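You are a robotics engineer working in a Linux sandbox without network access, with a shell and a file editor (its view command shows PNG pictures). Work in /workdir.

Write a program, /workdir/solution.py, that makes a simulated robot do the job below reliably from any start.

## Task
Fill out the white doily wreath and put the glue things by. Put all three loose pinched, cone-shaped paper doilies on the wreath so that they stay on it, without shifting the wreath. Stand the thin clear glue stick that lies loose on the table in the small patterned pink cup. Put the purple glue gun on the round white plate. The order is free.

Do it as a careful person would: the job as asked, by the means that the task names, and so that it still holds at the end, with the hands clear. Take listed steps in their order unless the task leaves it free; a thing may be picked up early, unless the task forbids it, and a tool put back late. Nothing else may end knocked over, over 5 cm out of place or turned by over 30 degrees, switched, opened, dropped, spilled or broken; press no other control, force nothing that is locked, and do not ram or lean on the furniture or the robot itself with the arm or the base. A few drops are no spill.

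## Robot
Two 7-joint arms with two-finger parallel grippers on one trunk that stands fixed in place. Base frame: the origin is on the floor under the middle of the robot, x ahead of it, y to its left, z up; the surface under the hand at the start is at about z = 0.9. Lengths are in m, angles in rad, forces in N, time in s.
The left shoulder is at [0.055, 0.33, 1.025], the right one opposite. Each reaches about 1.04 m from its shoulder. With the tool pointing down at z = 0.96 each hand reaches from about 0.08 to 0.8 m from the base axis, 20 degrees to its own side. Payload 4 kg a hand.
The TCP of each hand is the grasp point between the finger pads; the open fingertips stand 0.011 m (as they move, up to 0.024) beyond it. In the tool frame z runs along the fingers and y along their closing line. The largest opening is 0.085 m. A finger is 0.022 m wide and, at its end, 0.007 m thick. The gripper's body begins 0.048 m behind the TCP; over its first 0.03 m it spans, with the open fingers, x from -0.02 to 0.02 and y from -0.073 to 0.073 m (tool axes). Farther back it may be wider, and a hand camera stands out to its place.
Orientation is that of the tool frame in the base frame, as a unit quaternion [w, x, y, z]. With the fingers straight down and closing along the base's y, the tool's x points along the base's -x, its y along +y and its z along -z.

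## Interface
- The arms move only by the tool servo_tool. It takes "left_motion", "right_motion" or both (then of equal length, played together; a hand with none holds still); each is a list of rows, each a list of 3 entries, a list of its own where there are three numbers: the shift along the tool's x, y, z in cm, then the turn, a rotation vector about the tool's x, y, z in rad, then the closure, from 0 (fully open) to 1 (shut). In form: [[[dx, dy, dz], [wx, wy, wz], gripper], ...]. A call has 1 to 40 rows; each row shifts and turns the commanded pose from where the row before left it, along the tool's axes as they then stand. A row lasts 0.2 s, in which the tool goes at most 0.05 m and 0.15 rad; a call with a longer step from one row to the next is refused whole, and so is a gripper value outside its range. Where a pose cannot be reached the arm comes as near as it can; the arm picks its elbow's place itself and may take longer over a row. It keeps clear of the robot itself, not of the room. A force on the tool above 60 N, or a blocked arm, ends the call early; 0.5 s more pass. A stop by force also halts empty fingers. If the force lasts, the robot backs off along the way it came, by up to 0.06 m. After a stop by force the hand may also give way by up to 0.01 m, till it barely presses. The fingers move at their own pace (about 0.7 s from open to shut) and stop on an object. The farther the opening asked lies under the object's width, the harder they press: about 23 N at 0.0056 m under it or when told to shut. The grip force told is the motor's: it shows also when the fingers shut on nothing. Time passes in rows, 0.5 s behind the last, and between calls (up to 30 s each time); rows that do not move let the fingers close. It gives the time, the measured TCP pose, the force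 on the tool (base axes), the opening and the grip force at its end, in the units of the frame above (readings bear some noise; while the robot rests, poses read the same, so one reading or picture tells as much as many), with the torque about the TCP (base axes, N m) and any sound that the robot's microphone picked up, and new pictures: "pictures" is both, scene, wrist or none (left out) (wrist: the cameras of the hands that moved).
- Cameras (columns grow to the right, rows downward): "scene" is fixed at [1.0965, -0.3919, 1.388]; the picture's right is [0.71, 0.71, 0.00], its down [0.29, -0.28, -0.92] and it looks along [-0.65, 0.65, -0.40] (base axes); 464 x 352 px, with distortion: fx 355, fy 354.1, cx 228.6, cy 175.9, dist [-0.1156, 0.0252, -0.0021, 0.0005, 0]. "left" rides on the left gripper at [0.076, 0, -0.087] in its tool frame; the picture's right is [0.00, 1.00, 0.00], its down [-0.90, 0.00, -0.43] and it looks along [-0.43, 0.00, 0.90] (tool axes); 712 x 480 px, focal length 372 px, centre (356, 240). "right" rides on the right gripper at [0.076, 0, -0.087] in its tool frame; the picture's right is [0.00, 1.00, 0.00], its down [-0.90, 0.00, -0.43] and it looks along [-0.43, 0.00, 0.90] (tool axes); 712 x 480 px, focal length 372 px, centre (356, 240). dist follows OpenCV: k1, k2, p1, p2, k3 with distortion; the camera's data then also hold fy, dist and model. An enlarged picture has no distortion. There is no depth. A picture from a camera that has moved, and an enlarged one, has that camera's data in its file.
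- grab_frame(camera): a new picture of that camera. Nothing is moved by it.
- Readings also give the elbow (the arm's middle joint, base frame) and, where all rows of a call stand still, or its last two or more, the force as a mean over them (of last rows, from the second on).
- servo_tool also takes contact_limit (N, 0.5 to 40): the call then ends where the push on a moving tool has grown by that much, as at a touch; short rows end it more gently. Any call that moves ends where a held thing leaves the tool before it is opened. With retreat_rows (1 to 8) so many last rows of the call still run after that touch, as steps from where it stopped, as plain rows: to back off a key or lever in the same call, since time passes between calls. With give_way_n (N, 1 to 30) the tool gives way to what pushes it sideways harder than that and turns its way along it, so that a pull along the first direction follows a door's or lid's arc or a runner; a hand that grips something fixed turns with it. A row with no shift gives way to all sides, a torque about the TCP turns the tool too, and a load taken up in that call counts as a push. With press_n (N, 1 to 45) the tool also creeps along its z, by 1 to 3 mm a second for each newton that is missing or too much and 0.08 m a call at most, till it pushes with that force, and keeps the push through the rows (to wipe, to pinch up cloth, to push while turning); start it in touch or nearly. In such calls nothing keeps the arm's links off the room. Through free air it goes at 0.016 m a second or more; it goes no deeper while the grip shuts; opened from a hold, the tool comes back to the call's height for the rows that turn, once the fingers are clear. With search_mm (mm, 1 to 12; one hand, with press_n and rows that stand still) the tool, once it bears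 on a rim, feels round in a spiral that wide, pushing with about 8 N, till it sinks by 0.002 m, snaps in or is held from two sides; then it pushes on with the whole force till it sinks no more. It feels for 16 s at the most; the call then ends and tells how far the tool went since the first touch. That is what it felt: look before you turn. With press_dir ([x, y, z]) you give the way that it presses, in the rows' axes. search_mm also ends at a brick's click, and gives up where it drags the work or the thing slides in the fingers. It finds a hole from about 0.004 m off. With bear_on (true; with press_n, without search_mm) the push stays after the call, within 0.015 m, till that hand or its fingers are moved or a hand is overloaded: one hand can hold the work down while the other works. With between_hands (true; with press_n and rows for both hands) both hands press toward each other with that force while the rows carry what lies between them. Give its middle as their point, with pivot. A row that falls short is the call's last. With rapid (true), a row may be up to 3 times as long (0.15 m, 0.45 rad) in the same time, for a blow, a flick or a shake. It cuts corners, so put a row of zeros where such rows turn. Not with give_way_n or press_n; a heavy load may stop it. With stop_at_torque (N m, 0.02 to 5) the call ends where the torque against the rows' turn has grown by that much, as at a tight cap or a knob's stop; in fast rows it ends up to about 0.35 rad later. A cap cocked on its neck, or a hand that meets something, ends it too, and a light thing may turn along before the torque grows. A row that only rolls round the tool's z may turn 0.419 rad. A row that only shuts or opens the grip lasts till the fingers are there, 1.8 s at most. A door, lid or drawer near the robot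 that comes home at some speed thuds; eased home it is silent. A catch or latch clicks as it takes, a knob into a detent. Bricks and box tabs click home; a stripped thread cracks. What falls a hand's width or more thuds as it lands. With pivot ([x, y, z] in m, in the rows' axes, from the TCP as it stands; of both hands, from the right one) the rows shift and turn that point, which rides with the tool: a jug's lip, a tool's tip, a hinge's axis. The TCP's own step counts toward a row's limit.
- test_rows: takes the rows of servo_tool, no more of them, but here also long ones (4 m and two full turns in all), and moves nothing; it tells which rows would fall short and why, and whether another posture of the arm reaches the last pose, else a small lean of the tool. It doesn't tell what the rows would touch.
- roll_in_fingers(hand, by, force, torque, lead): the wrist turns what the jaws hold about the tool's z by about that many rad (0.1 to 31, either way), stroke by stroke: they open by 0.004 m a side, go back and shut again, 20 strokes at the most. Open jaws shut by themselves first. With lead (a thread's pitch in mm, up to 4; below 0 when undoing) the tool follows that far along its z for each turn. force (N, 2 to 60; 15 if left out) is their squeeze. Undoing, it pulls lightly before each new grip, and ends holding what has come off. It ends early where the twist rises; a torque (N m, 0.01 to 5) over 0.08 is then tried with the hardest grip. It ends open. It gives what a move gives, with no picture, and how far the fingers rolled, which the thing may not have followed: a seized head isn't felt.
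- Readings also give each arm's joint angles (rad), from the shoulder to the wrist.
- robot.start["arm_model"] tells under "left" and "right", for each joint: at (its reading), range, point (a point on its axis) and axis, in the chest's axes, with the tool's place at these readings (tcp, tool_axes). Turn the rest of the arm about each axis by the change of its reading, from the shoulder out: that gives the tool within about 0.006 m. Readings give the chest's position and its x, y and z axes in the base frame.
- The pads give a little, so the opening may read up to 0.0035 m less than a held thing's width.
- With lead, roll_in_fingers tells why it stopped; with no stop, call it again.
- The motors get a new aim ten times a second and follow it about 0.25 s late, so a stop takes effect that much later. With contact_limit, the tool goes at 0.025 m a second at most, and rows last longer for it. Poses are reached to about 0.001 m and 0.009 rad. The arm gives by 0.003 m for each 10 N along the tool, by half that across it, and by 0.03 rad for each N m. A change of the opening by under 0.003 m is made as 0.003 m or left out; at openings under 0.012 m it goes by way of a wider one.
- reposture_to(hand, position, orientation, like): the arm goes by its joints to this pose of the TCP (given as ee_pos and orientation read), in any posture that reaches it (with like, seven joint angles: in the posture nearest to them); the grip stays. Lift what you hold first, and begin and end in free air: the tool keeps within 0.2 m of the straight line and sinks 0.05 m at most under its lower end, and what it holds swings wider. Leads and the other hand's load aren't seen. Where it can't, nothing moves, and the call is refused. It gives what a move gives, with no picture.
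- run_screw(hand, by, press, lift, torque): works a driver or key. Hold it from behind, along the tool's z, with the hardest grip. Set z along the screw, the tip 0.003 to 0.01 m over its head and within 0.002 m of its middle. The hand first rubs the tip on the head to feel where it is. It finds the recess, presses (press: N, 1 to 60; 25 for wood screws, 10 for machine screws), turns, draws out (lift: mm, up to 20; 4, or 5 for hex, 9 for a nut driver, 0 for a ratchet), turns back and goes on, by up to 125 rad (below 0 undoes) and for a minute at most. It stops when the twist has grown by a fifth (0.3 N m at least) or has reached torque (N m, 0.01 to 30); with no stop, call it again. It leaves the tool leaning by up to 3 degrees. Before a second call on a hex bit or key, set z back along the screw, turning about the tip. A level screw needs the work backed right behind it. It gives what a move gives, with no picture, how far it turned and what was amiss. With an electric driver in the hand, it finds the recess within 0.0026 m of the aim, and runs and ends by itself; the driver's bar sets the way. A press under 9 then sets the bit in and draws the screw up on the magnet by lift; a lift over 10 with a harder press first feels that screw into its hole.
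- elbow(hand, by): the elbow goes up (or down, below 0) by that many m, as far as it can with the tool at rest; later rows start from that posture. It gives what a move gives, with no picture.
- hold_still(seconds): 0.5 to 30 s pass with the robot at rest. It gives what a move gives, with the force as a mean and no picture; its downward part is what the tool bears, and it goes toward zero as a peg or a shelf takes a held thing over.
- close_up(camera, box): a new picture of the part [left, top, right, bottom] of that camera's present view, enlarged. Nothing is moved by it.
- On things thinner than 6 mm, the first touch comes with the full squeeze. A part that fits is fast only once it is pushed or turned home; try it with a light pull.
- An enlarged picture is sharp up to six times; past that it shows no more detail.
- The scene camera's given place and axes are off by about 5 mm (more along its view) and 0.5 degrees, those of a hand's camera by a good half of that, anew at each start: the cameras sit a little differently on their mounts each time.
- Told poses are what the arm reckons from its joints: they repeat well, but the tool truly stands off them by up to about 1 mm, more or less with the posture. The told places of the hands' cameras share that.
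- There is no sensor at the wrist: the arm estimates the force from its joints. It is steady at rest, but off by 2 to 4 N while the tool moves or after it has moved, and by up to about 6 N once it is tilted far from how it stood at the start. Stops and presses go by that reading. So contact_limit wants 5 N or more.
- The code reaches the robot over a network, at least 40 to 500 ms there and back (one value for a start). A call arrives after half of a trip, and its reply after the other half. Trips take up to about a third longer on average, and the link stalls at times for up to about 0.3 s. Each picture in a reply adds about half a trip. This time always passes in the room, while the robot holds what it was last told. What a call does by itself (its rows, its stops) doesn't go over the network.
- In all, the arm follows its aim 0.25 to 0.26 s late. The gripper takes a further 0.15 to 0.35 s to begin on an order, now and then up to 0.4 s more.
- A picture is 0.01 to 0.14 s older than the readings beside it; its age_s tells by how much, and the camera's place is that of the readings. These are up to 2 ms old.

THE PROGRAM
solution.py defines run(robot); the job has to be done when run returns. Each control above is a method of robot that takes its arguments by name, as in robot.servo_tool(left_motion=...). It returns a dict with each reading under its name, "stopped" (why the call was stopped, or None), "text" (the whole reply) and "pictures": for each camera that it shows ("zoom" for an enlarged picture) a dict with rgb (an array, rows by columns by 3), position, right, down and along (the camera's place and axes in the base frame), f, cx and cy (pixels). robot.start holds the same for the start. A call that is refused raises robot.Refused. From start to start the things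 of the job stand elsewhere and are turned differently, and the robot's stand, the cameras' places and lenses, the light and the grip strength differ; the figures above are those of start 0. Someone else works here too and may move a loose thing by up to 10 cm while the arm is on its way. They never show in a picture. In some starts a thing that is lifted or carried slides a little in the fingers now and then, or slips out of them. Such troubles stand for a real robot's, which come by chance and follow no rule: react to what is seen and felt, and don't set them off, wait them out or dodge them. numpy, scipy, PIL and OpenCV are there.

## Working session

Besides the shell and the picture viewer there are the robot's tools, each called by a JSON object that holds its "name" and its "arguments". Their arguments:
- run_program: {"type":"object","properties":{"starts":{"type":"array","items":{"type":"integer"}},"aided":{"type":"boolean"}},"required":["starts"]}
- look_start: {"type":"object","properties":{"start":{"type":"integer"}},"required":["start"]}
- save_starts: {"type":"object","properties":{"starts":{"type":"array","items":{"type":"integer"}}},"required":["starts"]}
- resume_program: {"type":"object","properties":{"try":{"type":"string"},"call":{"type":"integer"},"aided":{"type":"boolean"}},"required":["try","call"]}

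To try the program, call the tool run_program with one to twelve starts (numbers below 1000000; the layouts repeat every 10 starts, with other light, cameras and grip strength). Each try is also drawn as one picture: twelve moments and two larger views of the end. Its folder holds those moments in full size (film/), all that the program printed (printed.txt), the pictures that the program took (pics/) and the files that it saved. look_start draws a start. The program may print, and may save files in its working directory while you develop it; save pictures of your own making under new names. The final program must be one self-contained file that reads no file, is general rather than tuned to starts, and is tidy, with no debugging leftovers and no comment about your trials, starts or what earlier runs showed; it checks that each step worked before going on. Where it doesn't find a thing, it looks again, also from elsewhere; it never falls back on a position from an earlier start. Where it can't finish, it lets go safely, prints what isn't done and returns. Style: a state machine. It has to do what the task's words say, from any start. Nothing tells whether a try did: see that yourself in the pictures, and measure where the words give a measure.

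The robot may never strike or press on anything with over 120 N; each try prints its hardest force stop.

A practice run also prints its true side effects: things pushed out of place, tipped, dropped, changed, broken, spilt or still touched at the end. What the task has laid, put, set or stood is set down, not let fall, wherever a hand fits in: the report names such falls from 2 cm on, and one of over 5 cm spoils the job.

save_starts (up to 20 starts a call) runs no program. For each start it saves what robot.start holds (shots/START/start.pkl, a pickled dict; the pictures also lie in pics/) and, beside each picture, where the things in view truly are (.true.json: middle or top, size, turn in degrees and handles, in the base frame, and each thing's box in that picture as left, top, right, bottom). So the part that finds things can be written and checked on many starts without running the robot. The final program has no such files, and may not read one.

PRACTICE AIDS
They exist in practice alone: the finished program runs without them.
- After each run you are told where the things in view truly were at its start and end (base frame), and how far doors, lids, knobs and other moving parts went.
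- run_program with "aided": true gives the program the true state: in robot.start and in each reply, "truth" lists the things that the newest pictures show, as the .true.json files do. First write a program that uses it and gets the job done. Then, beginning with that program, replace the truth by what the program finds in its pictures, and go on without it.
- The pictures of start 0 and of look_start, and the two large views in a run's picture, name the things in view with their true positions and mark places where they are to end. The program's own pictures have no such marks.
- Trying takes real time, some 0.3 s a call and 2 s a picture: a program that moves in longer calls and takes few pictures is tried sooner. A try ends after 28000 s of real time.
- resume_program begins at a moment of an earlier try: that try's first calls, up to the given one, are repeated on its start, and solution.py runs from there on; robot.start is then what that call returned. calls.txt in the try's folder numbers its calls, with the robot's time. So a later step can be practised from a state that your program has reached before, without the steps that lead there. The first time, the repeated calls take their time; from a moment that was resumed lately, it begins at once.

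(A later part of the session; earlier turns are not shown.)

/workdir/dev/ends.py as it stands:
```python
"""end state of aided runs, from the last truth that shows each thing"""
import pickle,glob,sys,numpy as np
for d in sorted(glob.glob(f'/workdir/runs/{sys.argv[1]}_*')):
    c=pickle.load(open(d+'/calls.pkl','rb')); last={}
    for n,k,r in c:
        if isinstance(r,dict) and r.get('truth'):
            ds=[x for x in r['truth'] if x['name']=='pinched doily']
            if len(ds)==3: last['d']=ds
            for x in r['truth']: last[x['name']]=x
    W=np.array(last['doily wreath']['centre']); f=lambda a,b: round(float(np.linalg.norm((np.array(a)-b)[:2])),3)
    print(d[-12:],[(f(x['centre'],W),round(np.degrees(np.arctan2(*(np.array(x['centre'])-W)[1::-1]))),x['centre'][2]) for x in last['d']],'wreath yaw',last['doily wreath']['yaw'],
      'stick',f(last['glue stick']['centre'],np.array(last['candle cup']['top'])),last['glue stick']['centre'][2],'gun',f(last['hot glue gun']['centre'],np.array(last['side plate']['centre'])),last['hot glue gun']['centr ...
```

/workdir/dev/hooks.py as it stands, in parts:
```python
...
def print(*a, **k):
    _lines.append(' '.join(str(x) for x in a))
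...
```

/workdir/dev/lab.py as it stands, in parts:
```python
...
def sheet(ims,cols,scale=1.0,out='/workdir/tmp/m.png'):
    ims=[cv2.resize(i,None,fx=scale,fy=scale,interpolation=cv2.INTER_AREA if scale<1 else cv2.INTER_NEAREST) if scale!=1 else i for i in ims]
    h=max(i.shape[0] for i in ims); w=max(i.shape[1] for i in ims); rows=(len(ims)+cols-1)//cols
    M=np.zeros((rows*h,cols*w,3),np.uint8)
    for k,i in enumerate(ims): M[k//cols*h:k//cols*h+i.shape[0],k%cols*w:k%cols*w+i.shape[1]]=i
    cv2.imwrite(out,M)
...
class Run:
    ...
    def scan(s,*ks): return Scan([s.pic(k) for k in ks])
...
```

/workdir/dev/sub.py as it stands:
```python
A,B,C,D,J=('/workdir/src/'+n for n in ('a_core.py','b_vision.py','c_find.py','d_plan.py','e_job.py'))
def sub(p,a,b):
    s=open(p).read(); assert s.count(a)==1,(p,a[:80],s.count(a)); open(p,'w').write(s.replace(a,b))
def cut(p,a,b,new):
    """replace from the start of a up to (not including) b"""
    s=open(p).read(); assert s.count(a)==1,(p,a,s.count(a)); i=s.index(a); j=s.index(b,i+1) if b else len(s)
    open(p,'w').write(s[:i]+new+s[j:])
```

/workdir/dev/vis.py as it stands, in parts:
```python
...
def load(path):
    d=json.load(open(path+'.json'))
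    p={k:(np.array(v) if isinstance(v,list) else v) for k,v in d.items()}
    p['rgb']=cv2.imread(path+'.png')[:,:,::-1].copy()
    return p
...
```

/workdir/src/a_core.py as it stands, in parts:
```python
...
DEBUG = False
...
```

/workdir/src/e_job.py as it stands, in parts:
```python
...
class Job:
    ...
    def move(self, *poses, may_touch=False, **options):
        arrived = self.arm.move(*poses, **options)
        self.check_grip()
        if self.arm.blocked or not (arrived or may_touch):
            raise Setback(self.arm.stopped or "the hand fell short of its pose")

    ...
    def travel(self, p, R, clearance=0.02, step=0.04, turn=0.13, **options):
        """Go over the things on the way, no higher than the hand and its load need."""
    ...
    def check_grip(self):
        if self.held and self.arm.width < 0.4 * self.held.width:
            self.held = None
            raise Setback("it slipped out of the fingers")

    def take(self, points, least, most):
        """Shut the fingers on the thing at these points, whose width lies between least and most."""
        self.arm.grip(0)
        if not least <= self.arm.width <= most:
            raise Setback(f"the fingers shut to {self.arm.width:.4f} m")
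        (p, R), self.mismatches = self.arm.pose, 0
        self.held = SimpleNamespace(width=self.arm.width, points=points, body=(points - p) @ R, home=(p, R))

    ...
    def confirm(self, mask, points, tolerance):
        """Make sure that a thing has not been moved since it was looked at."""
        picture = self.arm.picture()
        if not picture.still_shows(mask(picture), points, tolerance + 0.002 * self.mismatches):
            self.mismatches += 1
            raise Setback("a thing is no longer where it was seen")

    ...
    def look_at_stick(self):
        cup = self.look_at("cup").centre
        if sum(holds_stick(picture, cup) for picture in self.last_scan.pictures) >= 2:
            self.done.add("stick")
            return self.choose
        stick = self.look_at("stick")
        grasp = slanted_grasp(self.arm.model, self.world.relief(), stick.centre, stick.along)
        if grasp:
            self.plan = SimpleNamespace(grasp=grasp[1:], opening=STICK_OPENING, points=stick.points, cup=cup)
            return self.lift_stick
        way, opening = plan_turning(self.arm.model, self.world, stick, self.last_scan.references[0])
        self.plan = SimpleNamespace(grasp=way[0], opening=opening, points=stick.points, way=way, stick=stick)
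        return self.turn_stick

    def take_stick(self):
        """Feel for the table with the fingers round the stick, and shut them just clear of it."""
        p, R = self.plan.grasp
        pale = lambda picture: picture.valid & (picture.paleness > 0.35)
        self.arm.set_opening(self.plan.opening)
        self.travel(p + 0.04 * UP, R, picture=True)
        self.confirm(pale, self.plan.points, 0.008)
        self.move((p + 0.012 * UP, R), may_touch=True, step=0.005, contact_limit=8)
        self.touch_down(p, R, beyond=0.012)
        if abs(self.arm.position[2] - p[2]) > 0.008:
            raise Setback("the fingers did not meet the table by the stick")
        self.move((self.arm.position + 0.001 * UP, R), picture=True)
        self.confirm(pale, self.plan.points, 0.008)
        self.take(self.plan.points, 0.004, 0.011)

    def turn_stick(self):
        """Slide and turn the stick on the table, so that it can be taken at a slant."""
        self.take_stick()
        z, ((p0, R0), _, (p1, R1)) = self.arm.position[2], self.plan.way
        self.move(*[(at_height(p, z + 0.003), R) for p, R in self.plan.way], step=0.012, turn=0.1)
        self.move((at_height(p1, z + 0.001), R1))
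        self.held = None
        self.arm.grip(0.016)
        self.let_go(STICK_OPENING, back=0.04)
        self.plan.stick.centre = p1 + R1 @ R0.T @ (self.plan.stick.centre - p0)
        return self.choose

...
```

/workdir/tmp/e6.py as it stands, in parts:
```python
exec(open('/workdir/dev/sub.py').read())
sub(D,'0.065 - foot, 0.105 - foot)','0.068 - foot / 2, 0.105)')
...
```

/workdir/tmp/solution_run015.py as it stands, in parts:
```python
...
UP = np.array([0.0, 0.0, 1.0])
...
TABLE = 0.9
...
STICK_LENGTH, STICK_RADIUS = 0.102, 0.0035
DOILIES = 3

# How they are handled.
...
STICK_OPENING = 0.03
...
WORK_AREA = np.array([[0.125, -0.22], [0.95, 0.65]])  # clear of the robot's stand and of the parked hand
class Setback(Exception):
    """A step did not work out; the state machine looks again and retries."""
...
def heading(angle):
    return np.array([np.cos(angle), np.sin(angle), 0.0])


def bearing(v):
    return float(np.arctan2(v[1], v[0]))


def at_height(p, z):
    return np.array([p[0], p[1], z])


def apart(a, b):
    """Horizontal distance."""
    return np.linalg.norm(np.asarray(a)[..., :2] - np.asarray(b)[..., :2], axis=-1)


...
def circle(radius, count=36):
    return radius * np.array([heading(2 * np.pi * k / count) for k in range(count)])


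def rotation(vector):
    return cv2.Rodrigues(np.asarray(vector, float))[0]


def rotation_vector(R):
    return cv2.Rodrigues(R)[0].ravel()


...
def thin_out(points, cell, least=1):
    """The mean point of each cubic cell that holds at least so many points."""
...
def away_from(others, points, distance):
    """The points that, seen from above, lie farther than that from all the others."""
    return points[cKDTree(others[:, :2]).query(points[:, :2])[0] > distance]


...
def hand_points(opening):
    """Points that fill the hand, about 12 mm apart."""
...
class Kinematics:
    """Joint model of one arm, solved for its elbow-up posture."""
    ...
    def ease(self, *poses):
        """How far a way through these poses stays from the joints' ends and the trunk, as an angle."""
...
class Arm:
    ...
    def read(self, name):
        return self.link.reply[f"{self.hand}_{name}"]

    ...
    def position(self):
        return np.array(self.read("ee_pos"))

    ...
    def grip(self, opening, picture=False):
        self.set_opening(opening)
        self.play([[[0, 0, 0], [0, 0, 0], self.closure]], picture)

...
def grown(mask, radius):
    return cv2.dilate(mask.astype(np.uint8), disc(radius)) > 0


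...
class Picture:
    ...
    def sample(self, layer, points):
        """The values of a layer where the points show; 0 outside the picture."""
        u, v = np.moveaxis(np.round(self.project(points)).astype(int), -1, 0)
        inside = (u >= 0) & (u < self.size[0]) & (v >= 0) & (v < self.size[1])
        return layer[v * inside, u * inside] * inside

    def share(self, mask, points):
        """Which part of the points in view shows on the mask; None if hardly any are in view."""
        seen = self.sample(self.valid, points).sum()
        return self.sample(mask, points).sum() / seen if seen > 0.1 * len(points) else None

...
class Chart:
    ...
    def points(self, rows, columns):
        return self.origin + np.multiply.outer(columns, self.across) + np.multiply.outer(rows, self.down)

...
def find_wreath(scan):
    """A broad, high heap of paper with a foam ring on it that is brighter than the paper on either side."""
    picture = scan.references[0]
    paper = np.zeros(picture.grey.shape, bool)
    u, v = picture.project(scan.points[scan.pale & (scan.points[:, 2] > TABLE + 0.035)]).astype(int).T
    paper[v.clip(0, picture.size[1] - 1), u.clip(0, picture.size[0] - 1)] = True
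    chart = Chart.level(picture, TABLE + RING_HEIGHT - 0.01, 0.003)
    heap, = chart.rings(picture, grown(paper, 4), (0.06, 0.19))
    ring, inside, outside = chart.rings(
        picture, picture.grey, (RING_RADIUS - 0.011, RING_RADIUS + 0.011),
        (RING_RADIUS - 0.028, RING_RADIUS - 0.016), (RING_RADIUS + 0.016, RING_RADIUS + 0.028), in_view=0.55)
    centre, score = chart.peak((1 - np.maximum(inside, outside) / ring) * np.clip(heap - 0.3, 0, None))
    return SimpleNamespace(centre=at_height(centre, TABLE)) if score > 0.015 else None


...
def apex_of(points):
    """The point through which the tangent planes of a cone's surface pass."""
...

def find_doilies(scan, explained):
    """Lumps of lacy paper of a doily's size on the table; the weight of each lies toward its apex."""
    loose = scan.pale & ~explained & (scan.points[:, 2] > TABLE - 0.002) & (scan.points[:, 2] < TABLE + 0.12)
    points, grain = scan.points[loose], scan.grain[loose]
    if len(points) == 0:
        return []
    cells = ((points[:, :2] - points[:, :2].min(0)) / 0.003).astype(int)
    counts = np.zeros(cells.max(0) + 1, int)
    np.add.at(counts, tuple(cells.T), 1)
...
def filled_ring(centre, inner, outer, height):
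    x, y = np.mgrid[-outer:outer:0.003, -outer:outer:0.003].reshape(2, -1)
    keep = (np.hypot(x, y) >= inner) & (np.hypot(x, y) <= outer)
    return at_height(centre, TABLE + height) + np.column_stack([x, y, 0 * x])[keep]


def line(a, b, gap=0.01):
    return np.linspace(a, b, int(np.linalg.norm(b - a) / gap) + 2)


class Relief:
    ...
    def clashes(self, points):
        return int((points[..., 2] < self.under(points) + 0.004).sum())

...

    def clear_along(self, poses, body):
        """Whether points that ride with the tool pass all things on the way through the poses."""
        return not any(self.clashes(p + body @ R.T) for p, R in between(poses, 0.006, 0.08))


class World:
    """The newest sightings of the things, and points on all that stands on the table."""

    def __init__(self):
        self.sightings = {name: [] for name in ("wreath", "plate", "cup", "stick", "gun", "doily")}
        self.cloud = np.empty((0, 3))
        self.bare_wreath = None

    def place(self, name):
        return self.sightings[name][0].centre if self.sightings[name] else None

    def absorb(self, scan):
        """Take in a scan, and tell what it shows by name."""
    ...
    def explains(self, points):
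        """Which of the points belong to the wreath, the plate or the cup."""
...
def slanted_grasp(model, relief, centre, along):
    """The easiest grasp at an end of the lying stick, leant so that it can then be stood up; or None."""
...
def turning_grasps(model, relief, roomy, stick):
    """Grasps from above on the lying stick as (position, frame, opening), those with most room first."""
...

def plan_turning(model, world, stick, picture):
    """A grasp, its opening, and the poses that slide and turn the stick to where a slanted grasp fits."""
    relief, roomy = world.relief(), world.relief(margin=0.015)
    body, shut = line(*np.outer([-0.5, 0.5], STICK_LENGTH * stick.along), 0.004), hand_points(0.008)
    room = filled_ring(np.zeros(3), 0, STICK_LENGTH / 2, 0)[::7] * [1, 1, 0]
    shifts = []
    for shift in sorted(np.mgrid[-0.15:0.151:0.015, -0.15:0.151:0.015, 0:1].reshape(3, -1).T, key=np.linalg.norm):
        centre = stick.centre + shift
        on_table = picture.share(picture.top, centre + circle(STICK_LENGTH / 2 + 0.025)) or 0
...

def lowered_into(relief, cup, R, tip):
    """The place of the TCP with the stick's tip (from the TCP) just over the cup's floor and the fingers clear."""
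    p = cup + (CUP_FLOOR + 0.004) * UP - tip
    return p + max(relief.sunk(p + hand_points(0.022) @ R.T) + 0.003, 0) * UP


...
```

```bash
cd /workdir && for r in 011_start16 011_start9 013_start15 013_start18; do echo "== $r"; grep -A42 -m1 'no longer' runs/$r/log.txt | grep -E '^(lump|\[|   plan|pick|lay)' | grep -v choose | cut -c1-150 | head -12; done
```

```text
== 011_start16
pick_doily: a thing is no longer where it was seen
[157] #60 recover [0.606 0.025 0.956] 0.0417
[174] #63 look_at_doilies [0.234 0.198 1.236] 0.0417
lump [ 0.58  -0.059  0.9  ] 572 size 0.070 0.081 top 0.967 lace 0.0594 around 0.86
lump [0.723 0.006 0.9  ] 947 size 0.090 0.158 top 0.970 lace 0.0427 around 0.97
lump [ 0.42  -0.169  0.9  ] 749 size 0.044 0.142 top 0.928 lace 0.0049 around 0.91
lump [ 0.58  -0.055  0.9  ] 994 size 0.077 0.080 top 0.970 lace 0.0541 around 0.94
lump [0.72 0.01 0.9 ] 2821 size 0.093 0.163 top 0.962 lace 0.0324 around 0.86
   plan [ 0.599 -0.053  0.9  ] [ 0.594 -0.058  0.966] [-0.75  -0.433 -0.5  ] [ 0.433  0.25  -0.866] 0.042 score 0.9 az 90 lift 0.096
[193] #72 pick_doily [ 0.58  -0.064  1.086] 0.0846
[205] #76 lay_doily [ 0.594 -0.058  1.026] 0.0016
[219] #80 look_at_doilies [0.61  0.46  1.123] 0.0343
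== 011_start9
pick_doily: a thing is no longer where it was seen
[150] #60 recover [0.66  0.131 0.951] 0.0424
[159] #63 look_at_doilies [0.234 0.198 1.236] 0.0424
lump [0.632 0.052 0.9  ] 531 size 0.071 0.080 top 0.964 lace 0.0836 around 0.86
lump [0.738 0.176 0.9  ] 883 size 0.090 0.094 top 0.970 lace 0.0638 around 0.75
lump [0.818 0.136 0.9  ] 288 size 0.046 0.071 top 0.974 lace 0.0333 around 0.72
lump [ 0.499 -0.103  0.9  ] 523 size 0.054 0.159 top 0.932 lace 0.0044 around 1.00
lump [0.638 0.049 0.9  ] 849 size 0.075 0.077 top 0.966 lace 0.0683 around 0.94
lump [0.762 0.165 0.9  ] 2320 size 0.092 0.138 top 0.966 lace 0.0461 around 0.86
   plan [0.657 0.052 0.9  ] [0.648 0.051 0.962] [-0.75  -0.433 -0.5  ] [ 0.433  0.25  -0.866] 0.042 score 1.0 az 90 lift 0.093
[177] #72 pick_doily [0.627 0.041 1.086] 0.0852
[190] #76 lay_doily [0.648 0.051 1.022] 0.0016
== 013_start15
pick_doily: a thing is no longer where it was seen
[187] #72 recover [0.661 0.124 0.954] 0.0423
[203] #76 look_at_doilies [0.234 0.199 1.237] 0.0423
lump [0.666 0.096 0.9  ] 858 size 0.069 0.129 top 0.975 lace 0.0721 around 0.89
lump [0.777 0.15  0.9  ] 84 size 0.025 0.059 top 0.951 lace 0.0380 around 0.67
lump [0.819 0.132 0.9  ] 346 size 0.047 0.071 top 0.968 lace 0.0319 around 0.86
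lump [ 0.488 -0.074  0.9  ] 568 size 0.036 0.138 top 0.925 lace 0.0060 around 1.00
lump [0.663 0.076 0.9  ] 2228 size 0.083 0.165 top 0.970 lace 0.0495 around 0.85
lump [0.781 0.142 0.9  ] 235 size 0.039 0.070 top 0.937 lace 0.0221 around 0.73
lump [ 0.5   -0.096  0.9  ] 552 size 0.041 0.145 top 0.926 lace 0.0053 around 1.00
lump [0.663 0.077 0.9  ] 2245 size 0.083 0.165 top 0.967 lace 0.0518 around 0.82
lump [0.797 0.138 0.9  ] 858 size 0.072 0.075 top 0.950 lace 0.0240 around 0.69
== 013_start18
pick_doily: a thing is no longer where it was seen
[187] #68 recover [0.608 0.026 0.956] 0.0424
[203] #72 look_at_doilies [0.234 0.198 1.237] 0.0424
lump [ 0.588 -0.033  0.9  ] 338 size 0.034 0.069 top 0.964 lace 0.0593 around 0.75
lump [0.672 0.075 0.9  ] 787 size 0.073 0.097 top 0.967 lace 0.0556 around 0.69
lump [0.771 0.032 0.9  ] 360 size 0.050 0.071 top 0.971 lace 0.0245 around 0.75
lump [ 0.405 -0.16   0.9  ] 950 size 0.058 0.183 top 0.925 lace 0.0068 around 1.00
lump [ 0.584 -0.054  0.9  ] 934 size 0.075 0.078 top 0.968 lace 0.0626 around 0.92
lump [0.704 0.058 0.9  ] 2500 size 0.098 0.155 top 0.965 lace 0.0405 around 0.86
   plan [ 0.604 -0.051  0.9  ] [ 0.595 -0.053  0.965] [-0.75  -0.433 -0.5  ] [ 0.433  0.25  -0.866] 0.042 score 1.1 az 90 lift 0.098 turn 0 across 0.0
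[222] #81 pick_doily [ 0.575 -0.037  1.086] 0.0853
[236] #85 lay_doily [ 0.594 -0.053  1.025] 0.0017
```

```bash
cd /workdir && for r in 011_start16 011_start9 013_start15 013_start18; do echo "== $r"; grep -E '^(   plan|pick|lay|\[.*pick_doily)' runs/$r/log.txt | sed -E 's/\] \[.*\] 0.0(42|8) /] /' | cut -c1-130; done; python3 dev/ends.py 011 | grep -E 'start16|start9' | cut -c1-120;  python3 dev/ends.py 013 | grep -E 'start15|start18'| cut -c1-120
```

```text
== 011_start16
   plan [0.635 0.049 0.9  ] score -1.4 az 90 lift 0.094
[145] #58 pick_doily [0.612 0.031 1.086] 0.085
pick_doily: a thing is no longer where it was seen
   plan [ 0.599 -0.053  0.9  ] score 0.9 az 90 lift 0.096
[193] #72 pick_doily [ 0.58  -0.064  1.086] 0.0846
   plan [0.733 0.028 0.9  ] score -2.8 az 140 lift 0.093
[249] #95 pick_doily [0.677 0.022 1.076] 0.0846
   plan [0.757 0.05  0.9  ] score -2.5 az -140 lift 0.081
[302] #118 pick_doily [0.703 0.046 1.075] 0.085
== 011_start9
   plan [0.692 0.153 0.9  ] score -1.8 az 90 lift 0.092
[138] #58 pick_doily [0.66  0.134 1.086] 0.0852
pick_doily: a thing is no longer where it was seen
   plan [0.657 0.052 0.9  ] score 1.0 az 90 lift 0.093
[177] #72 pick_doily [0.627 0.041 1.086] 0.0852
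   plan [0.781 0.156 0.9  ] score -3.6 az 140 lift 0.090
[235] #95 pick_doily [0.723 0.14  1.074] 0.0852
   plan [0.75  0.174 0.9  ] score -1.9 az -140 lift 0.085
[283] #112 pick_doily [0.714 0.154 1.086] 0.0848
pick_gun: a thing is no longer where it was seen
pick_gun: a thing is no longer where it was seen
pick_gun: a thing is no longer where it was seen
pick_gun: a thing is no longer where it was seen
== 013_start15
   plan [0.688 0.15  0.9  ] score -2.0 az 140 lift 0.100 turn 0 across 0.003
[174] #70 pick_doily [0.661 0.133 1.086] 0.0853
pick_doily: a thing is no longer where it was seen
   plan [0.665 0.084 0.9  ] score -0.3 az 90 lift 0.088 turn -60 across 0.003
[233] #91 pick_doily [0.644 0.054 1.086] 0.0848
   plan [0.691 0.127 0.9  ] score -0.9 az -140 lift 0.077 turn 0 across 0.011
[284] #108 pick_doily [0.662 0.113 1.086] 0.0853
   plan [0.809 0.152 0.9  ] score -2.2 az 150 lift 0.092 turn 60 across 0.002
[327] #125 pick_doily [0.754 0.124 1.074] 0.0853
== 013_start18
   plan [0.639 0.05  0.9  ] score -2.0 az 90 lift 0.100 turn -40 across 0.000
[175] #66 pick_doily [0.616 0.039 1.086] 0.0853
pick_doily: a thing is no longer where it was seen
   plan [ 0.604 -0.051  0.9  ] score 1.1 az 90 lift 0.098 turn 0 across 0.001
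[222] #81 pick_doily [ 0.575 -0.037  1.086] 0.0853
   plan [0.733 0.056 0.9  ] score -2.9 az 140 lift 0.091 turn 40 across 0.011
[284] #104 pick_doily [0.672 0.051 1.076] 0.0848
   plan [0.684 0.066 0.9  ] score -3.0 az -140 lift 0.086 turn 60 across 0.005
[341] #121 pick_doily [0.652 0.051 1.086] 0.0853
/011_start16 [(0.146, 159, 1.0), (0.141, 90, 1.012), (0.154, -136, 0.996)] wreath yaw 0.0 stick 0.001 0.955 gun 0.001 0.
s/011_start9 [(0.141, -137, 1.003), (0.141, 86, 1.006), (0.117, 128, 1.008)] wreath yaw 0.0 stick 0.004 0.955 gun 0.308 
/013_start15 [(0.148, -135, 0.999), (0.142, 100, 1.011), (0.138, 147, 1.012)] wreath yaw 0.0 stick 0.005 0.955 gun 0.002
/013_start18 [(0.154, -146, 1.002), (0.15, 85, 1.008), (0.124, 132, 1.01)] wreath yaw 0.0 stick 0.001 0.955 gun 0.003 0.
```

```bash
cd /workdir && cat > tmp/x4.py <<'E'
exec(open('/workdir/dev/lab.py').read())
cases=[]
for name,m in (('011_start16',95),('011_start9',95),('013_start15',91),('013_start18',104)):
    r=Run(name); w=World()
    for ks in ((6,7,8),(9,10,11)): w.absorb(r.scan(*ks))
    sc=r.scan(*range(m-5,m+1)); ex=w.explains(sc.points)
    tr=[np.array(x['centre']) for x in r.calls[m][2]['truth'] if x['name']=='pinched doily']
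    P=sc.references[0]
    cases.append(dict(name=name,points=sc.points,pale=sc.pale,grain=sc.grain,ex=ex,truth=tr,rgb=P.rgb,ks=list(range(m-5,m+1))))
pickle.dump(cases,open('/workdir/tmp/x4.pkl','wb'))
E
python3 tmp/x4.py; cat > tmp/x5.py <<'E'
exec(open('/workdir/dev/lab.py').read())
cases=pickle.load(open('/workdir/tmp/x4.pkl','rb'))
def top(points,c,colors=None,marks=()):
    im=np.zeros((356,356,3),np.uint8); f=lambda p:(int(178-(p[1]-c[1])*1500),int(178-(p[0]-c[0])*1500))
    for k in np.argsort(points[:,2]):
        col=colors[k] if colors is not None else cv2.applyColorMap(np.uint8([[np.clip((points[k,2]-.9)/.08*255,0,255)]]),cv2.COLORMAP_JET)[0,0]
        cv2.circle(im,f(points[k]),2,tuple(int(a) for a in col),-1)
    for m,col in marks: cv2.drawMarker(im,f(m),col,0,14,2)
    return im
if __name__=='__main__':
    a,b=[],[]
    for c in cases:
        pts=thin_out(c['points'][c['pale']&~c['ex']&(c['points'][:,2]>TABLE-.002)],0.003,2)
        tr=[t for t in c['truth'] if t[2]<.95]; i,j=min(combinations(range(len(tr)),2),key=lambda ij:apart(tr[ij[0]],tr[ij[1]]))
        a.append(cv2.resize(c['rgb'][0:356,178:534,::-1].copy(),(356,356))); b.append(top(pts,(tr[i]+tr[j])/2,None,[(t,(255,255,255)) for t in tr]))
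    sheet(a+b,4)
E
rm -f tmp/m.png; python3 tmp/x5.py
```

```text
(no output)
```

View /workdir/tmp/m.png

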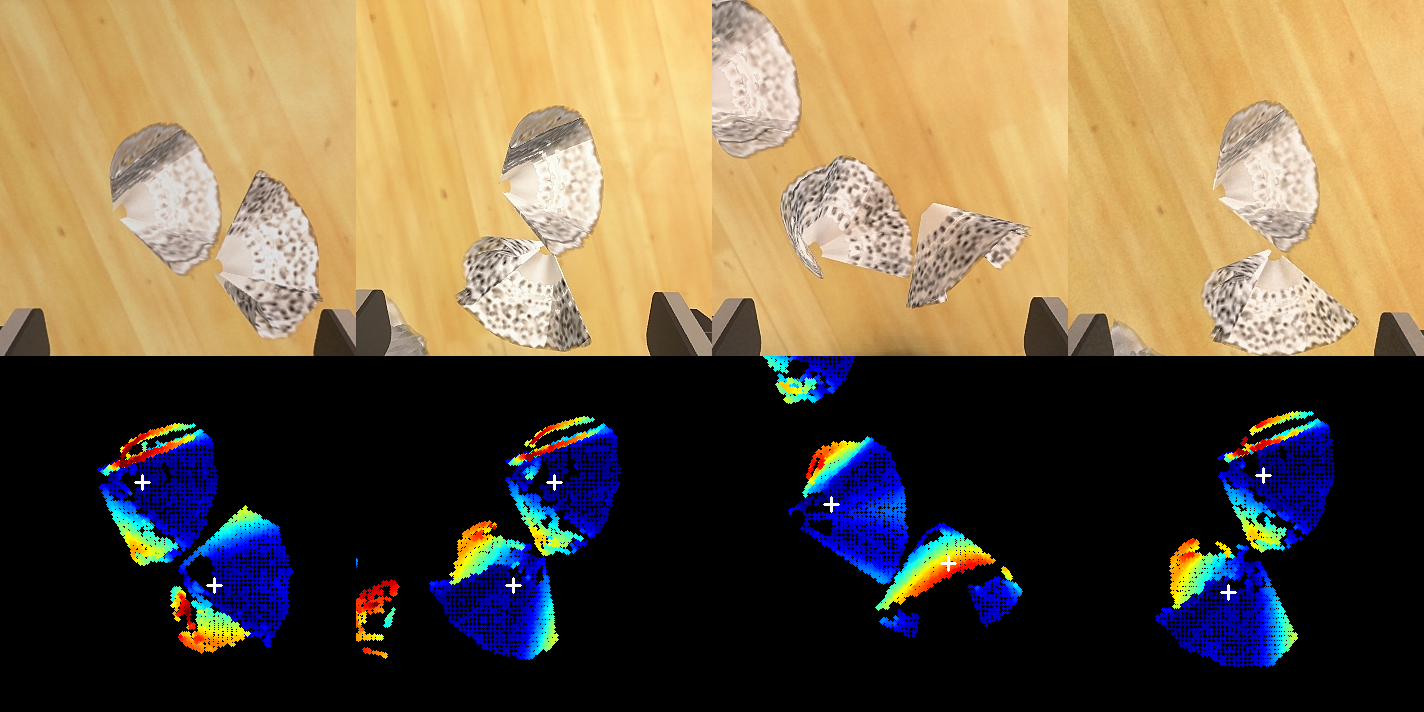

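```bash
cd /workdir && cp -r src tmp/src_run015 && cat runs/01[0-3]_*/log.txt | grep '^lump' | sed -E 's/.*\] ([0-9]+) size ([0-9.]+) ([0-9.]+) top ([0-9.]+) lace ([0-9.]+).*/\1 \3 \5/' | awk '$3>0.0135{b=int($2*200)/200; c[b]++} END{for(k in c) print k,c[k]}' | sort -n | tr '\n' ';'; echo; python3 - <<'E'
exec(open('/workdir/dev/sub.py').read())
cut(C,'def find_doilies(scan, explained):',None,'''def extent(points):
    """The sides of the smallest rectangle round the points, seen from above; the shorter first."""
    return sorted(cv2.minAreaRect(points[:, :2].astype(np.float32))[1])


def singled_out(lump):
    """The single doilies in a lump of paper: one that is too long is cut where it hangs together least."""
    if extent(lump)[1] < DOILY_LENGTH:
        return [lump]
    cells = thin_out(lump, 0.007)
    bonds = 1 / (1 + (((cells[:, None] - cells) * [1, 1, 0.5]) ** 2).sum(2) / 0.008 ** 2) ** 3
    scale = bonds.sum(1) ** -0.5
    side = np.linalg.eigh(bonds * np.outer(scale, scale))[1][cKDTree(cells).query(lump)[1], -2] > 0
    return [single for part in (lump[side], lump[~side]) if len(part) > 80 for single in singled_out(part)]


def weighed(points):
    """A doily with the place of its weight, which lies off its middle toward its apex."""
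    moments = cv2.moments(cv2.convexHull(points[:, :2].astype(np.float32)))
    middle = np.array([moments["m10"] / moments["m00"], moments["m01"] / moments["m00"], TABLE])
    toward = at_height(apex_of(points) - middle, 0)
    return SimpleNamespace(centre=middle + toward * min(0.42, 0.022 / np.linalg.norm(toward)), points=points)


def find_doilies(scan, explained):
    """Lumps of lacy paper of a doily's size on the table."""
    loose = scan.pale & ~explained & (scan.points[:, 2] > TABLE - 0.002) & (scan.points[:, 2] < TABLE + 0.12)
    points, grain, picture = scan.points[loose], scan.grain[loose], scan.references[0]
    if len(points) == 0:
        return []
    cells = ((points[:, :2] - points[:, :2].min(0)) / 0.003).astype(int)
    counts = np.zeros(cells.max(0) + 1, int)
    np.add.at(counts, tuple(cells.T), 1)
    labels, count = ndimage.label(grown(counts > 2, 1), np.ones((3, 3)))
    label, doilies = labels[tuple(cells.T)], []
    for k in np.nonzero(np.bincount(label, minlength=count + 1)[1:] > 300)[0] + 1:
        lump = thin_out(points[label == k], 0.003, 2)
        if len(lump) < 80:
            continue
        narrow, wide = extent(lump)
        foot, top = np.percentile(lump[:, 2], [3, 98]) - TABLE
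        around = picture.share(picture.top, at_height(lump.mean(0), TABLE) + circle(0.7 * wide)) or 0
        if DEBUG: print('lump', lump.mean(0), len(lump), 'size %.3f %.3f top %.3f lace %.4f around %.2f' % (narrow, wide, top + TABLE, grain[label == k].mean(), around))
        if (narrow > 0.022 and 0.04 < wide < 0.27 and foot < 0.04 and 0.025 < top < 0.11
                and grain[label == k].mean() > 0.0135 and around > 0.2):
            doilies += map(weighed, singled_out(lump))
    return doilies
''')
sub(A,'DOILIES = 3\n','DOILIES, DOILY_LENGTH = 3, 0.12\n')
E
cat > tmp/x6.py <<'E'
__name__='x'
exec(open('/workdir/tmp/x5.py').read())
b=[]
cols=[(80,80,255),(80,255,80),(255,120,60),(0,255,255),(255,0,255)]
for c in cases:
    sc=SimpleNamespace(points=c['points'],pale=c['pale'],grain=c['grain'],references=[SimpleNamespace(share=lambda *a:1,top=0)])
    t=time.time(); ds=find_doilies(sc,c['ex']); t=time.time()-t
    tr=[t for t in c['truth'] if t[2]<.95]; i,j=min(combinations(range(len(tr)),2),key=lambda ij:apart(tr[ij[0]],tr[ij[1]]))
    print(c['name'],round(t,2),[(len(d.points),round(float(min(apart(d.centre,t) for t in tr)),3)) for d in ds])
    b.append(top(np.vstack([d.points for d in ds]),(tr[i]+tr[j])/2,sum([[cols[k%5]]*len(d.points) for k,d in enumerate(ds)],[]),[(t,(255,255,255)) for t in tr]+[(d.centre,(0,0,0)) for d in ds]))
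sheet(b,4)
E
rm -f tmp/m.png; python3 tmp/x6.py
```

```text
0.055 27;0.06 9;0.065 7;0.07 59;0.075 149;0.08 112;0.085 17;0.09 51;0.095 50;0.1 1;0.125 1;0.135 1;0.155 2;0.16 2;0.165 5;0.17 1;0.175 2;
011_start16 0.1 [(1731, 0.003), (1409, 0.005)]
011_start9 0.09 [(1344, 0.01), (1320, 0.005), (186, 0.102), (774, 0.21), (364, 0.162)]
013_start15 0.05 [(1235, 0.003), (1002, 0.008), (835, 0.006)]
013_start18 0.07 [(1303, 0.006), (1421, 0.005)]
```

View /workdir/tmp/m.png

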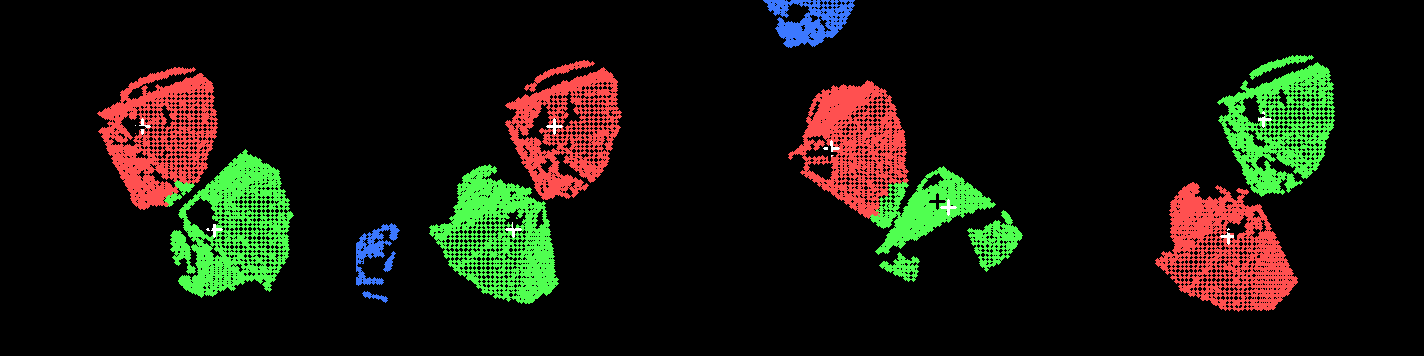

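```bash
cd /workdir && python3 - <<'E'
exec(open('/workdir/dev/sub.py').read())
sub(D,'''        self.cloud = np.empty((0, 3))
        self.bare_wreath = None
''','''        self.cloud = np.empty((0, 3))
        self.bare_wreath = None
        (left, near), (right, far) = WORK_AREA + [[-0.02], [0.02]]
        self.grid = np.mgrid[left:right:0.015, near:far:0.015, TABLE:TABLE + 1].reshape(3, -1).T
        self.is_table = np.zeros(len(self.grid), bool)
''')
sub(D,'''        picture = scan.references[0]
        found = {"wreath"''','''        picture = scan.references[0]
        self.is_table |= picture.sample(picture.top, self.grid)
        found = {"wreath"''')
cut(D,'def plan_turning(','def lowered_into(','''def plan_turning(model, world, stick):
    """A grasp, its opening, and the pose that lays the stick down where and how a slanted grasp fits."""
    relief, roomy = world.relief(), world.relief(margin=0.015)
    unfit = away_from(stick.points, world.grid[~world.is_table], 0.015)
    places = away_from(unfit, np.vstack([stick.centre, world.grid]), STICK_LENGTH / 2 + 0.015)
    room = filled_ring(np.zeros(3), 0, STICK_LENGTH / 2, 0)[::7] * [1, 1, 0]
    places = [place for place in places[np.argsort(apart(places, stick.centre))] if not roomy.clashes(place + room)]

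    @lru_cache
    def good_turns(place):
        """The turns after which a slanted grasp fits the stick lying there, best first."""
        grasps = [(slanted_grasp(model, roomy, np.array(place), rotation(angle * UP) @ stick.along), angle)
                  for angle in np.radians(np.arange(-120, 121, 15))]
        ranked = sorted((0.01 * abs(angle) - min(grasp[0], 0.3), angle) for grasp, angle in grasps if grasp)
        return [rotation(angle * UP) for cost, angle in ranked if cost < -0.2]

    for (p, R, opening), place in product(turning_grasps(model, relief, roomy, stick)[:8], places[:80:2]):
        for spin in good_turns(tuple(place)):
            p1, R1 = place + spin @ (p - stick.centre), spin @ R
            if (model.ease((p1, R1), (p1 + 0.08 * UP, R1)) > 0.18 and model.ease((p, R), (p1, R1)) > 0.05
                    and not roomy.clashes(p1 + hand_points(STICK_OPENING) @ R1.T)):
                return (p, R), opening, (p1, R1)
    raise Setback("there is no room to turn the stick")


''')
cut(D,'\n    def clear_along(','\n\nclass World:','')
sub(J,'''        way, opening = plan_turning(self.arm.model, self.world, stick, self.last_scan.references[0])
        self.plan = SimpleNamespace(grasp=way[0], opening=opening, points=stick.points, way=way, stick=stick)
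''','''        grasp, opening, laying = plan_turning(self.arm.model, self.world, stick)
        self.plan = SimpleNamespace(grasp=grasp, opening=opening, laying=laying, points=stick.points, stick=stick)
''')
cut(J,'''        if abs(self.arm.position[2] - p[2]) > 0.008:''','''        self.confirm(pale, self.plan.points, 0.008)
        self.take(''','''        felt = self.arm.position - p
        if felt[2] > 0.008:
            raise Setback("a finger met something above the stick")
        self.move((p + felt * (felt[2] > -0.008) + 0.001 * UP, R), picture=True)
''')
cut(J,'    def turn_stick(self):','        self.held = None\n        self.arm.grip(0.016)','''    def turn_stick(self):
        """Lay the stick down anew, so that it can be taken at a slant."""
        self.take_stick()
        (p0, R0), (p1, R1) = self.plan.grasp, self.plan.laying
        p1 = at_height(p1, self.arm.position[2] + 0.001)
        self.travel(p1 + 0.004 * UP, R1, clearance=0.005, step=0.012, turn=0.1)
        self.move((p1, R1), step=0.002)
''')
E
grep -n 'clear_along' src/*.py; sed -n '/def take_stick/,/def lift_stick/p' src/e_job.py
cat > tmp/x7.py <<'E'
exec(open('/workdir/dev/lab.py').read())
ims=[]
for name,m in (('014_start4',50),('014_start6',49),('013_start13',0),('013_start19',0),('013_start20',0),('013_start8',0),('013_start17',0),('013_start22',0)):
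    r=Run(name); w=World(); model=Kinematics(r.calls[0][2],'left')
    for ks in ((6,7,8),(9,10,11),(12,13,14),(15,16,17))+(((m+1,m+2,m+3),(m+4,m+5,m+6)) if m else ()):
        sc=r.scan(*ks); f=w.absorb(sc)
    stick=f['stick'][0]; t=time.time()
    for g in w.sightings['gun']: g.pictures=None
    pickle.dump((vars(w),r.calls[0][2]),open(f'/workdir/tmp/world_{name}.pkl','wb'))
    im=np.zeros((356,356,3),np.uint8); px=lambda p:(int(255-p[1]*380),int(380-p[0]*380))
    for p,b in zip(w.grid,w.is_table): cv2.circle(im,px(p),2,(40,130,190) if b else (60,60,60),-1)
    cv2.line(im,px(stick.points[0]),px(stick.points[-1]),(255,255,255),2)
    try:
        (p,R),o,(p1,R1)=plan_turning(model,w,stick); print(name,p,R[:,2],o,'->',p1,round(np.degrees(rotation_vector(R1@R.T)[2])),round(time.time()-t,1))
        cv2.line(im,*[px(p1+R1@R.T@(q-p)) for q in stick.points[[0,-1]]],(0,255,0),2)
    except Setback as e: print(name,e,round(time.time()-t,1))
    ims.append(im)
sheet(ims,4)
E
rm -f tmp/m.png; python3 tmp/x7.py
```

```text
    def take_stick(self):
        """Feel for the table with the fingers round the stick, and shut them just clear of it."""
        p, R = self.plan.grasp
        pale = lambda picture: picture.valid & (picture.paleness > 0.35)
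        self.arm.set_opening(self.plan.opening)
        self.travel(p + 0.04 * UP, R, picture=True)
        self.confirm(pale, self.plan.points, 0.008)
        self.move((p + 0.012 * UP, R), may_touch=True, step=0.005, contact_limit=8)
        self.touch_down(p, R, beyond=0.012)
        felt = self.arm.position - p
        if felt[2] > 0.008:
            raise Setback("a finger met something above the stick")
        self.move((p + felt * (felt[2] > -0.008) + 0.001 * UP, R), picture=True)
        self.confirm(pale, self.plan.points, 0.008)
        self.take(self.plan.points, 0.004, 0.011)

    def turn_stick(self):
        """Lay the stick down anew, so that it can be taken at a slant."""
        self.take_stick()
        (p0, R0), (p1, R1) = self.plan.grasp, self.plan.laying
        p1 = at_height(p1, self.arm.position[2] + 0.001)
        self.travel(p1 + 0.004 * UP, R1, clearance=0.005, step=0.012, turn=0.1)
        self.move((p1, R1), step=0.002)
        self.held = None
        self.arm.grip(0.016)
        self.let_go(STICK_OPENING, back=0.04)
        self.plan.stick.centre = p1 + R1 @ R0.T @ (self.plan.stick.centre - p0)
        return self.choose

    def lift_stick(self):
014_start4 [0.2781 0.0345 0.9264] [-0.3532 -0.1249 -0.9272] 0.03 -> [0.2476 0.2064 0.9264] 30 0.2
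014_start6 [ 0.1851 -0.0765  0.9264] [ 0.224   0.3003 -0.9272] 0.03 -> [0.2392 0.0352 0.9264] 15 0.2
013_start13 [0.2445 0.1713 0.924 ] [-0.  0. -1.] 0.03 -> [0.2527 0.1767 0.924 ] -45 0.1
013_start19 [0.2968 0.2218 0.924 ] [-0.  0. -1.] 0.03 -> [0.3127 0.2217 0.924 ] -45 0.1
013_start20 [0.1942 0.1223 0.924 ] [-0.  0. -1.] 0.03 -> [0.2077 0.1167 0.924 ] -45 0.1
013_start8 [0.244 0.122 0.924] [-0.  0. -1.] 0.03 -> [0.2527 0.1167 0.924 ] -45 0.1
013_start17 [0.2465 0.2222 0.924 ] [-0.  0. -1.] 0.03 -> [0.2519 0.2224 0.924 ] -60 0.1
013_start22 [0.2947 0.1717 0.924 ] [-0.  0. -1.] 0.03 -> [0.2909 0.1731 0.924 ] -60 0.1
```

View /workdir/tmp/m.png

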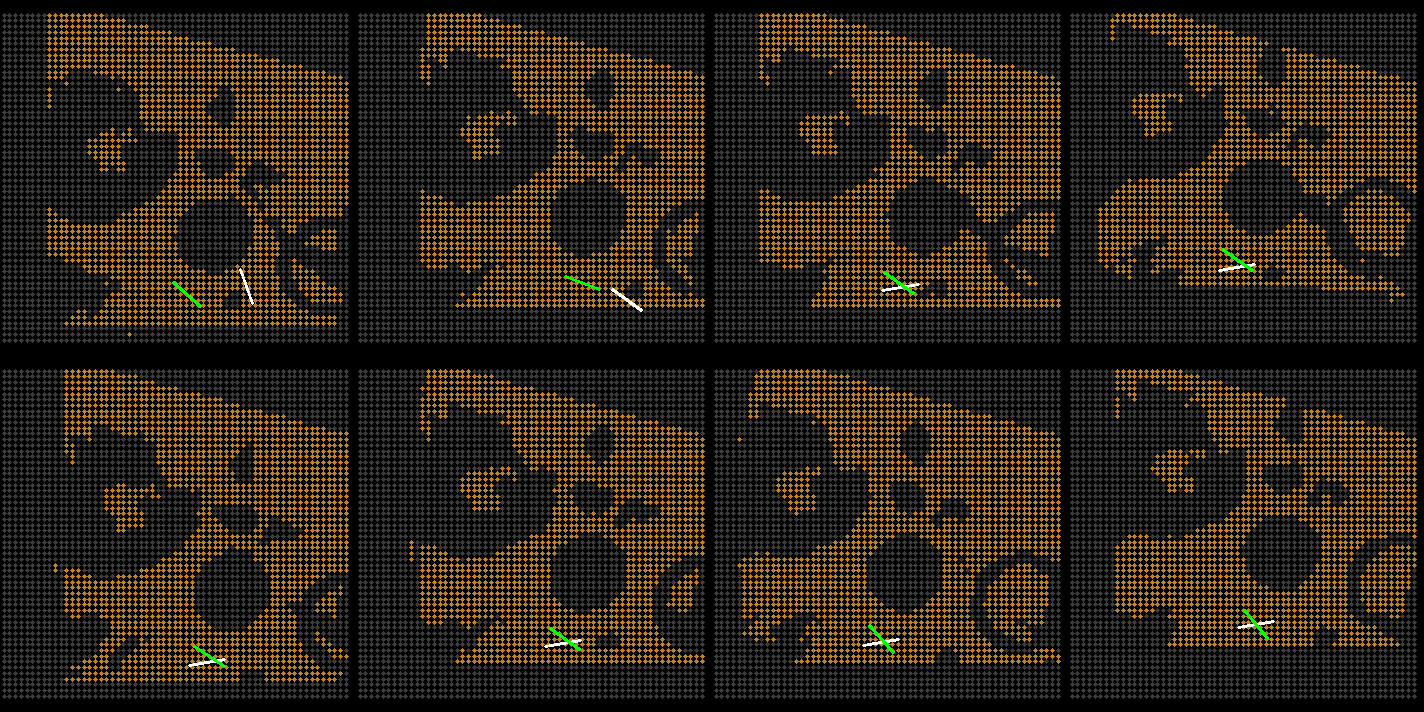

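```bash
cd /workdir && cat > tmp/x8.py <<'E'
exec(open('/workdir/dev/lab.py').read())
rng=np.random.default_rng(1)
for f in sorted(glob.glob('/workdir/tmp/world_013*.pkl')):
    d,start=pickle.load(open(f,'rb')); w=World(); vars(w).update(d); model=Kinematics(start,'left')
    st=w.sightings['stick'][0]; rel=w.relief(margin=0.003); res=Counter(); bad=[]; ts=[]
    tree=cKDTree(w.grid); w.is_table|=cKDTree(st.points[:,:2]).query(w.grid[:,:2])[0]<0.015
    for it in range(60):
        c=st.centre+rng.uniform(0.0,0.2)*heading(rng.uniform(0,6.3)); a=rotation(rng.uniform(-1.6,1.6)*UP)@st.along
        body=line(c-0.051*a,c+0.051*a,0.004)
        if rel.clashes(body) or w.is_table[tree.query(body)[1]].mean()<0.75 or c[0]<.13: continue
        k=SimpleNamespace(centre=c,along=a,points=body); t=time.time()
        if slanted_grasp(model,w.relief(),c,a): res['slant']+=1; continue
        try:
            (p,R),o,_=plan_turning(model,w,k); cl=w.relief(margin=0.003).clashes(p+hand_points(o)@R.T)
            res['turn' if cl==0 else 'turn-clash']+=1
            if cl: bad.append(('clash',cl,c[:2].round(3).tolist(),round(np.degrees(bearing(a)))))
        except Setback: res['fail']+=1; bad.append(('fail',c[:2].round(3).tolist(),round(np.degrees(bearing(a)))))
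        ts.append(round(time.time()-t,1))
    print(f[-15:],dict(res),'t',sorted(ts)[-3:],'cup',w.place('cup'),bad,flush=True)
E
python3 tmp/x8.py
```

```text
013_start13.pkl {'turn': 30, 'slant': 3, 'turn-clash': 1} t [0.6, 0.7, 0.7] cup [0.249  0.0833 0.9   ] [('clash', 5, [0.308, 0.077], 141)]
013_start17.pkl {'turn': 24, 'slant': 9, 'turn-clash': 1} t [0.3, 0.3, 0.6] cup [0.2172 0.0547 0.9   ] [('clash', 17, [0.222, 0.368], 33)]
013_start19.pkl {'turn': 21, 'slant': 4} t [0.4, 0.4, 0.5] cup [0.2885 0.1347 0.9   ] []
013_start20.pkl {'turn': 23, 'slant': 6, 'turn-clash': 1} t [0.2, 0.2, 0.3] cup [0.1622 0.0097 0.9   ] [('clash', 1, [0.28, 0.128], 48)]
013_start22.pkl {'turn': 28, 'slant': 10} t [0.2, 0.3, 0.6] cup [ 0.2636 -0.0045  0.9   ] []
_013_start8.pkl {'slant': 7, 'turn-clash': 1, 'turn': 16} t [0.1, 0.1, 0.4] cup [0.2586 0.0074 0.9   ] [('clash', 1, [0.301, 0.074], 69)]
```

```bash
cd /workdir && for r in 014_start3 014_start0; do echo "== $r"; grep -E 'DROPPED doil|on wreath|look_at_doilies|   plan|^pick|^lay' runs/$r/log.txt | cut -c1-110 | head -30; done
```

```text
== 014_start3
[224] #90 look_at_doilies [0.211 0.102 1.116] 0.0853
   plan [0.639 0.1   0.9  ] [0.644 0.091 0.971] [ 0.185 -0.95   0.25 ] [ 0.308 -0.185 -0.933] 0.042 score -1.3
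   DROPPED doilies 0.8 [0.64  0.47  1.136]
lay_doily: it slipped out of the fingers
[278] #110 look_at_doilies [0.234 0.198 1.237] 0.0425
   on wreath 8 2 [-0.181  0.015  0.091] hole 500
   plan [0.604 0.    0.9  ] [ 0.595 -0.     0.963] [-0.75  -0.433 -0.5  ] [ 0.433  0.25  -0.866] 0.042 score 1
[323] #127 look_at_doilies [0.608 0.525 1.119] 0.0343
   on wreath 633 485 [-0.015  0.146  0.094] hole 510
   on wreath 22 11 [0.092 0.055 0.108] hole 510
   plan [0.76  0.103 0.9  ] [0.782 0.107 0.974] [ 0.707  0.707 -0.   ] [ 0.354 -0.354 -0.866] 0.042 score -2.1
   DROPPED doilies 0.16 [0.757 0.143 1.069]
lay_doily: it slipped out of the fingers
[380] #148 look_at_doilies [0.234 0.198 1.237] 0.0425
   on wreath 653 497 [-0.011  0.143  0.094] hole 552
   on wreath 15 7 [-0.137 -0.096  0.119] hole 552
   plan [0.764 0.128 0.9  ] [0.782 0.135 0.976] [-0.521 -0.704 -0.483] [ 0.512  0.195 -0.837] 0.042 score -1.9
[426] #165 look_at_doilies [0.515 0.476 1.127] 0.0343
   on wreath 1577 767 [-0.116  0.101  0.105] hole 501
   on wreath 742 592 [-0.011  0.146  0.094] hole 501
   on wreath 28 16 [0.11  0.002 0.099] hole 501
   on wreath 2024 962 [-0.101  0.095  0.101] hole 1051
   on wreath 974 792 [-0.001  0.148  0.094] hole 1051
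   on wreath 11 8 [ 0.005 -0.144  0.086] hole 1051
   plan [0.624 0.425 0.9  ] [0.609 0.383 0.995] [ 0.    -0.866 -0.5  ] [ 0.     0.5   -0.866] 0.042 score -2.0
   DROPPED doilies 0.53 [0.573 0.338 1.115]
lay_doily: it slipped out of the fingers
[470] #185 look_at_doilies [0.234 0.198 1.236] 0.0425
   on wreath 1370 660 [-0.117  0.099  0.102] hole 56
   on wreath 650 494 [-0.013  0.145  0.093] hole 56
== 014_start0
[218] #80 look_at_doilies [0.136 0.034 1.116] 0.0851
   plan [0.589 0.047 0.9  ] [0.596 0.039 0.969] [ 0.541 -0.803  0.25 ] [-0.087 -0.349 -0.933] 0.042 score -1.0
   DROPPED doilies 0.54 [0.593 0.272 1.129]
lay_doily: it slipped out of the fingers
[277] #100 look_at_doilies [0.234 0.198 1.236] 0.0419
   on wreath 5 2 [-0.152 -0.057  0.095] hole 647
   plan [ 0.552 -0.052  0.9  ] [ 0.547 -0.059  0.963] [-0.75  -0.433 -0.5  ] [ 0.433  0.25  -0.866] 0.042 scor
[327] #117 look_at_doilies [0.559 0.461 1.116] 0.0336
   on wreath 665 530 [-0.005  0.142  0.091] hole 631
   plan [0.71  0.052 0.9  ] [0.732 0.054 0.975] [0.9   0.375 0.224] [ 0.375 -0.4   -0.837] 0.042 score -2.4 az
   DROPPED doilies 0.89 [0.49  0.388 1.134]
lay_doily: it slipped out of the fingers
[393] #137 look_at_doilies [0.233 0.197 1.236] 0.0419
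   on wreath 650 500 [-0.004  0.143  0.09 ] hole 802
   on wreath 19 19 [-0.055 -0.102  0.104] hole 802
   on wreath 1157 958 [-0.003  0.143  0.089] hole 1567
   on wreath 19 9 [ 0.021 -0.153  0.084] hole 1567
   plan [0.573 0.339 0.9  ] [0.601 0.284 0.996] [ 0.5   -0.866  0.   ] [ 0.  0. -1.] 0.042 score -3.4 az -140 
[440] #154 look_at_doilies [0.527 0.196 1.117] 0.0336
   on wreath 1016 503 [-0.008  0.139  0.09 ] hole 48
   on wreath 373 370 [-0.047 -0.158  0.133] hole 48
look_at_doilies: the doily is nowhere to be seen
[499] #177 look_at_doilies [0.233 0.198 1.236] 0.0851
   on wreath 1081 543 [-0.004  0.142  0.089] hole 65
   on wreath 396 389 [-0.046 -0.158  0.137] hole 65
look_at_doilies: the doily is nowhere to be seen
[560] #200 look_at_doilies [0.233 0.198 1.237] 0.0851
   on wreath 1039 521 [-0.005  0.142  0.088] hole 67
   on wreath 392 385 [-0.046 -0.158  0.142] hole 67
look_at_doilies: the doily is nowhere to be seen
```

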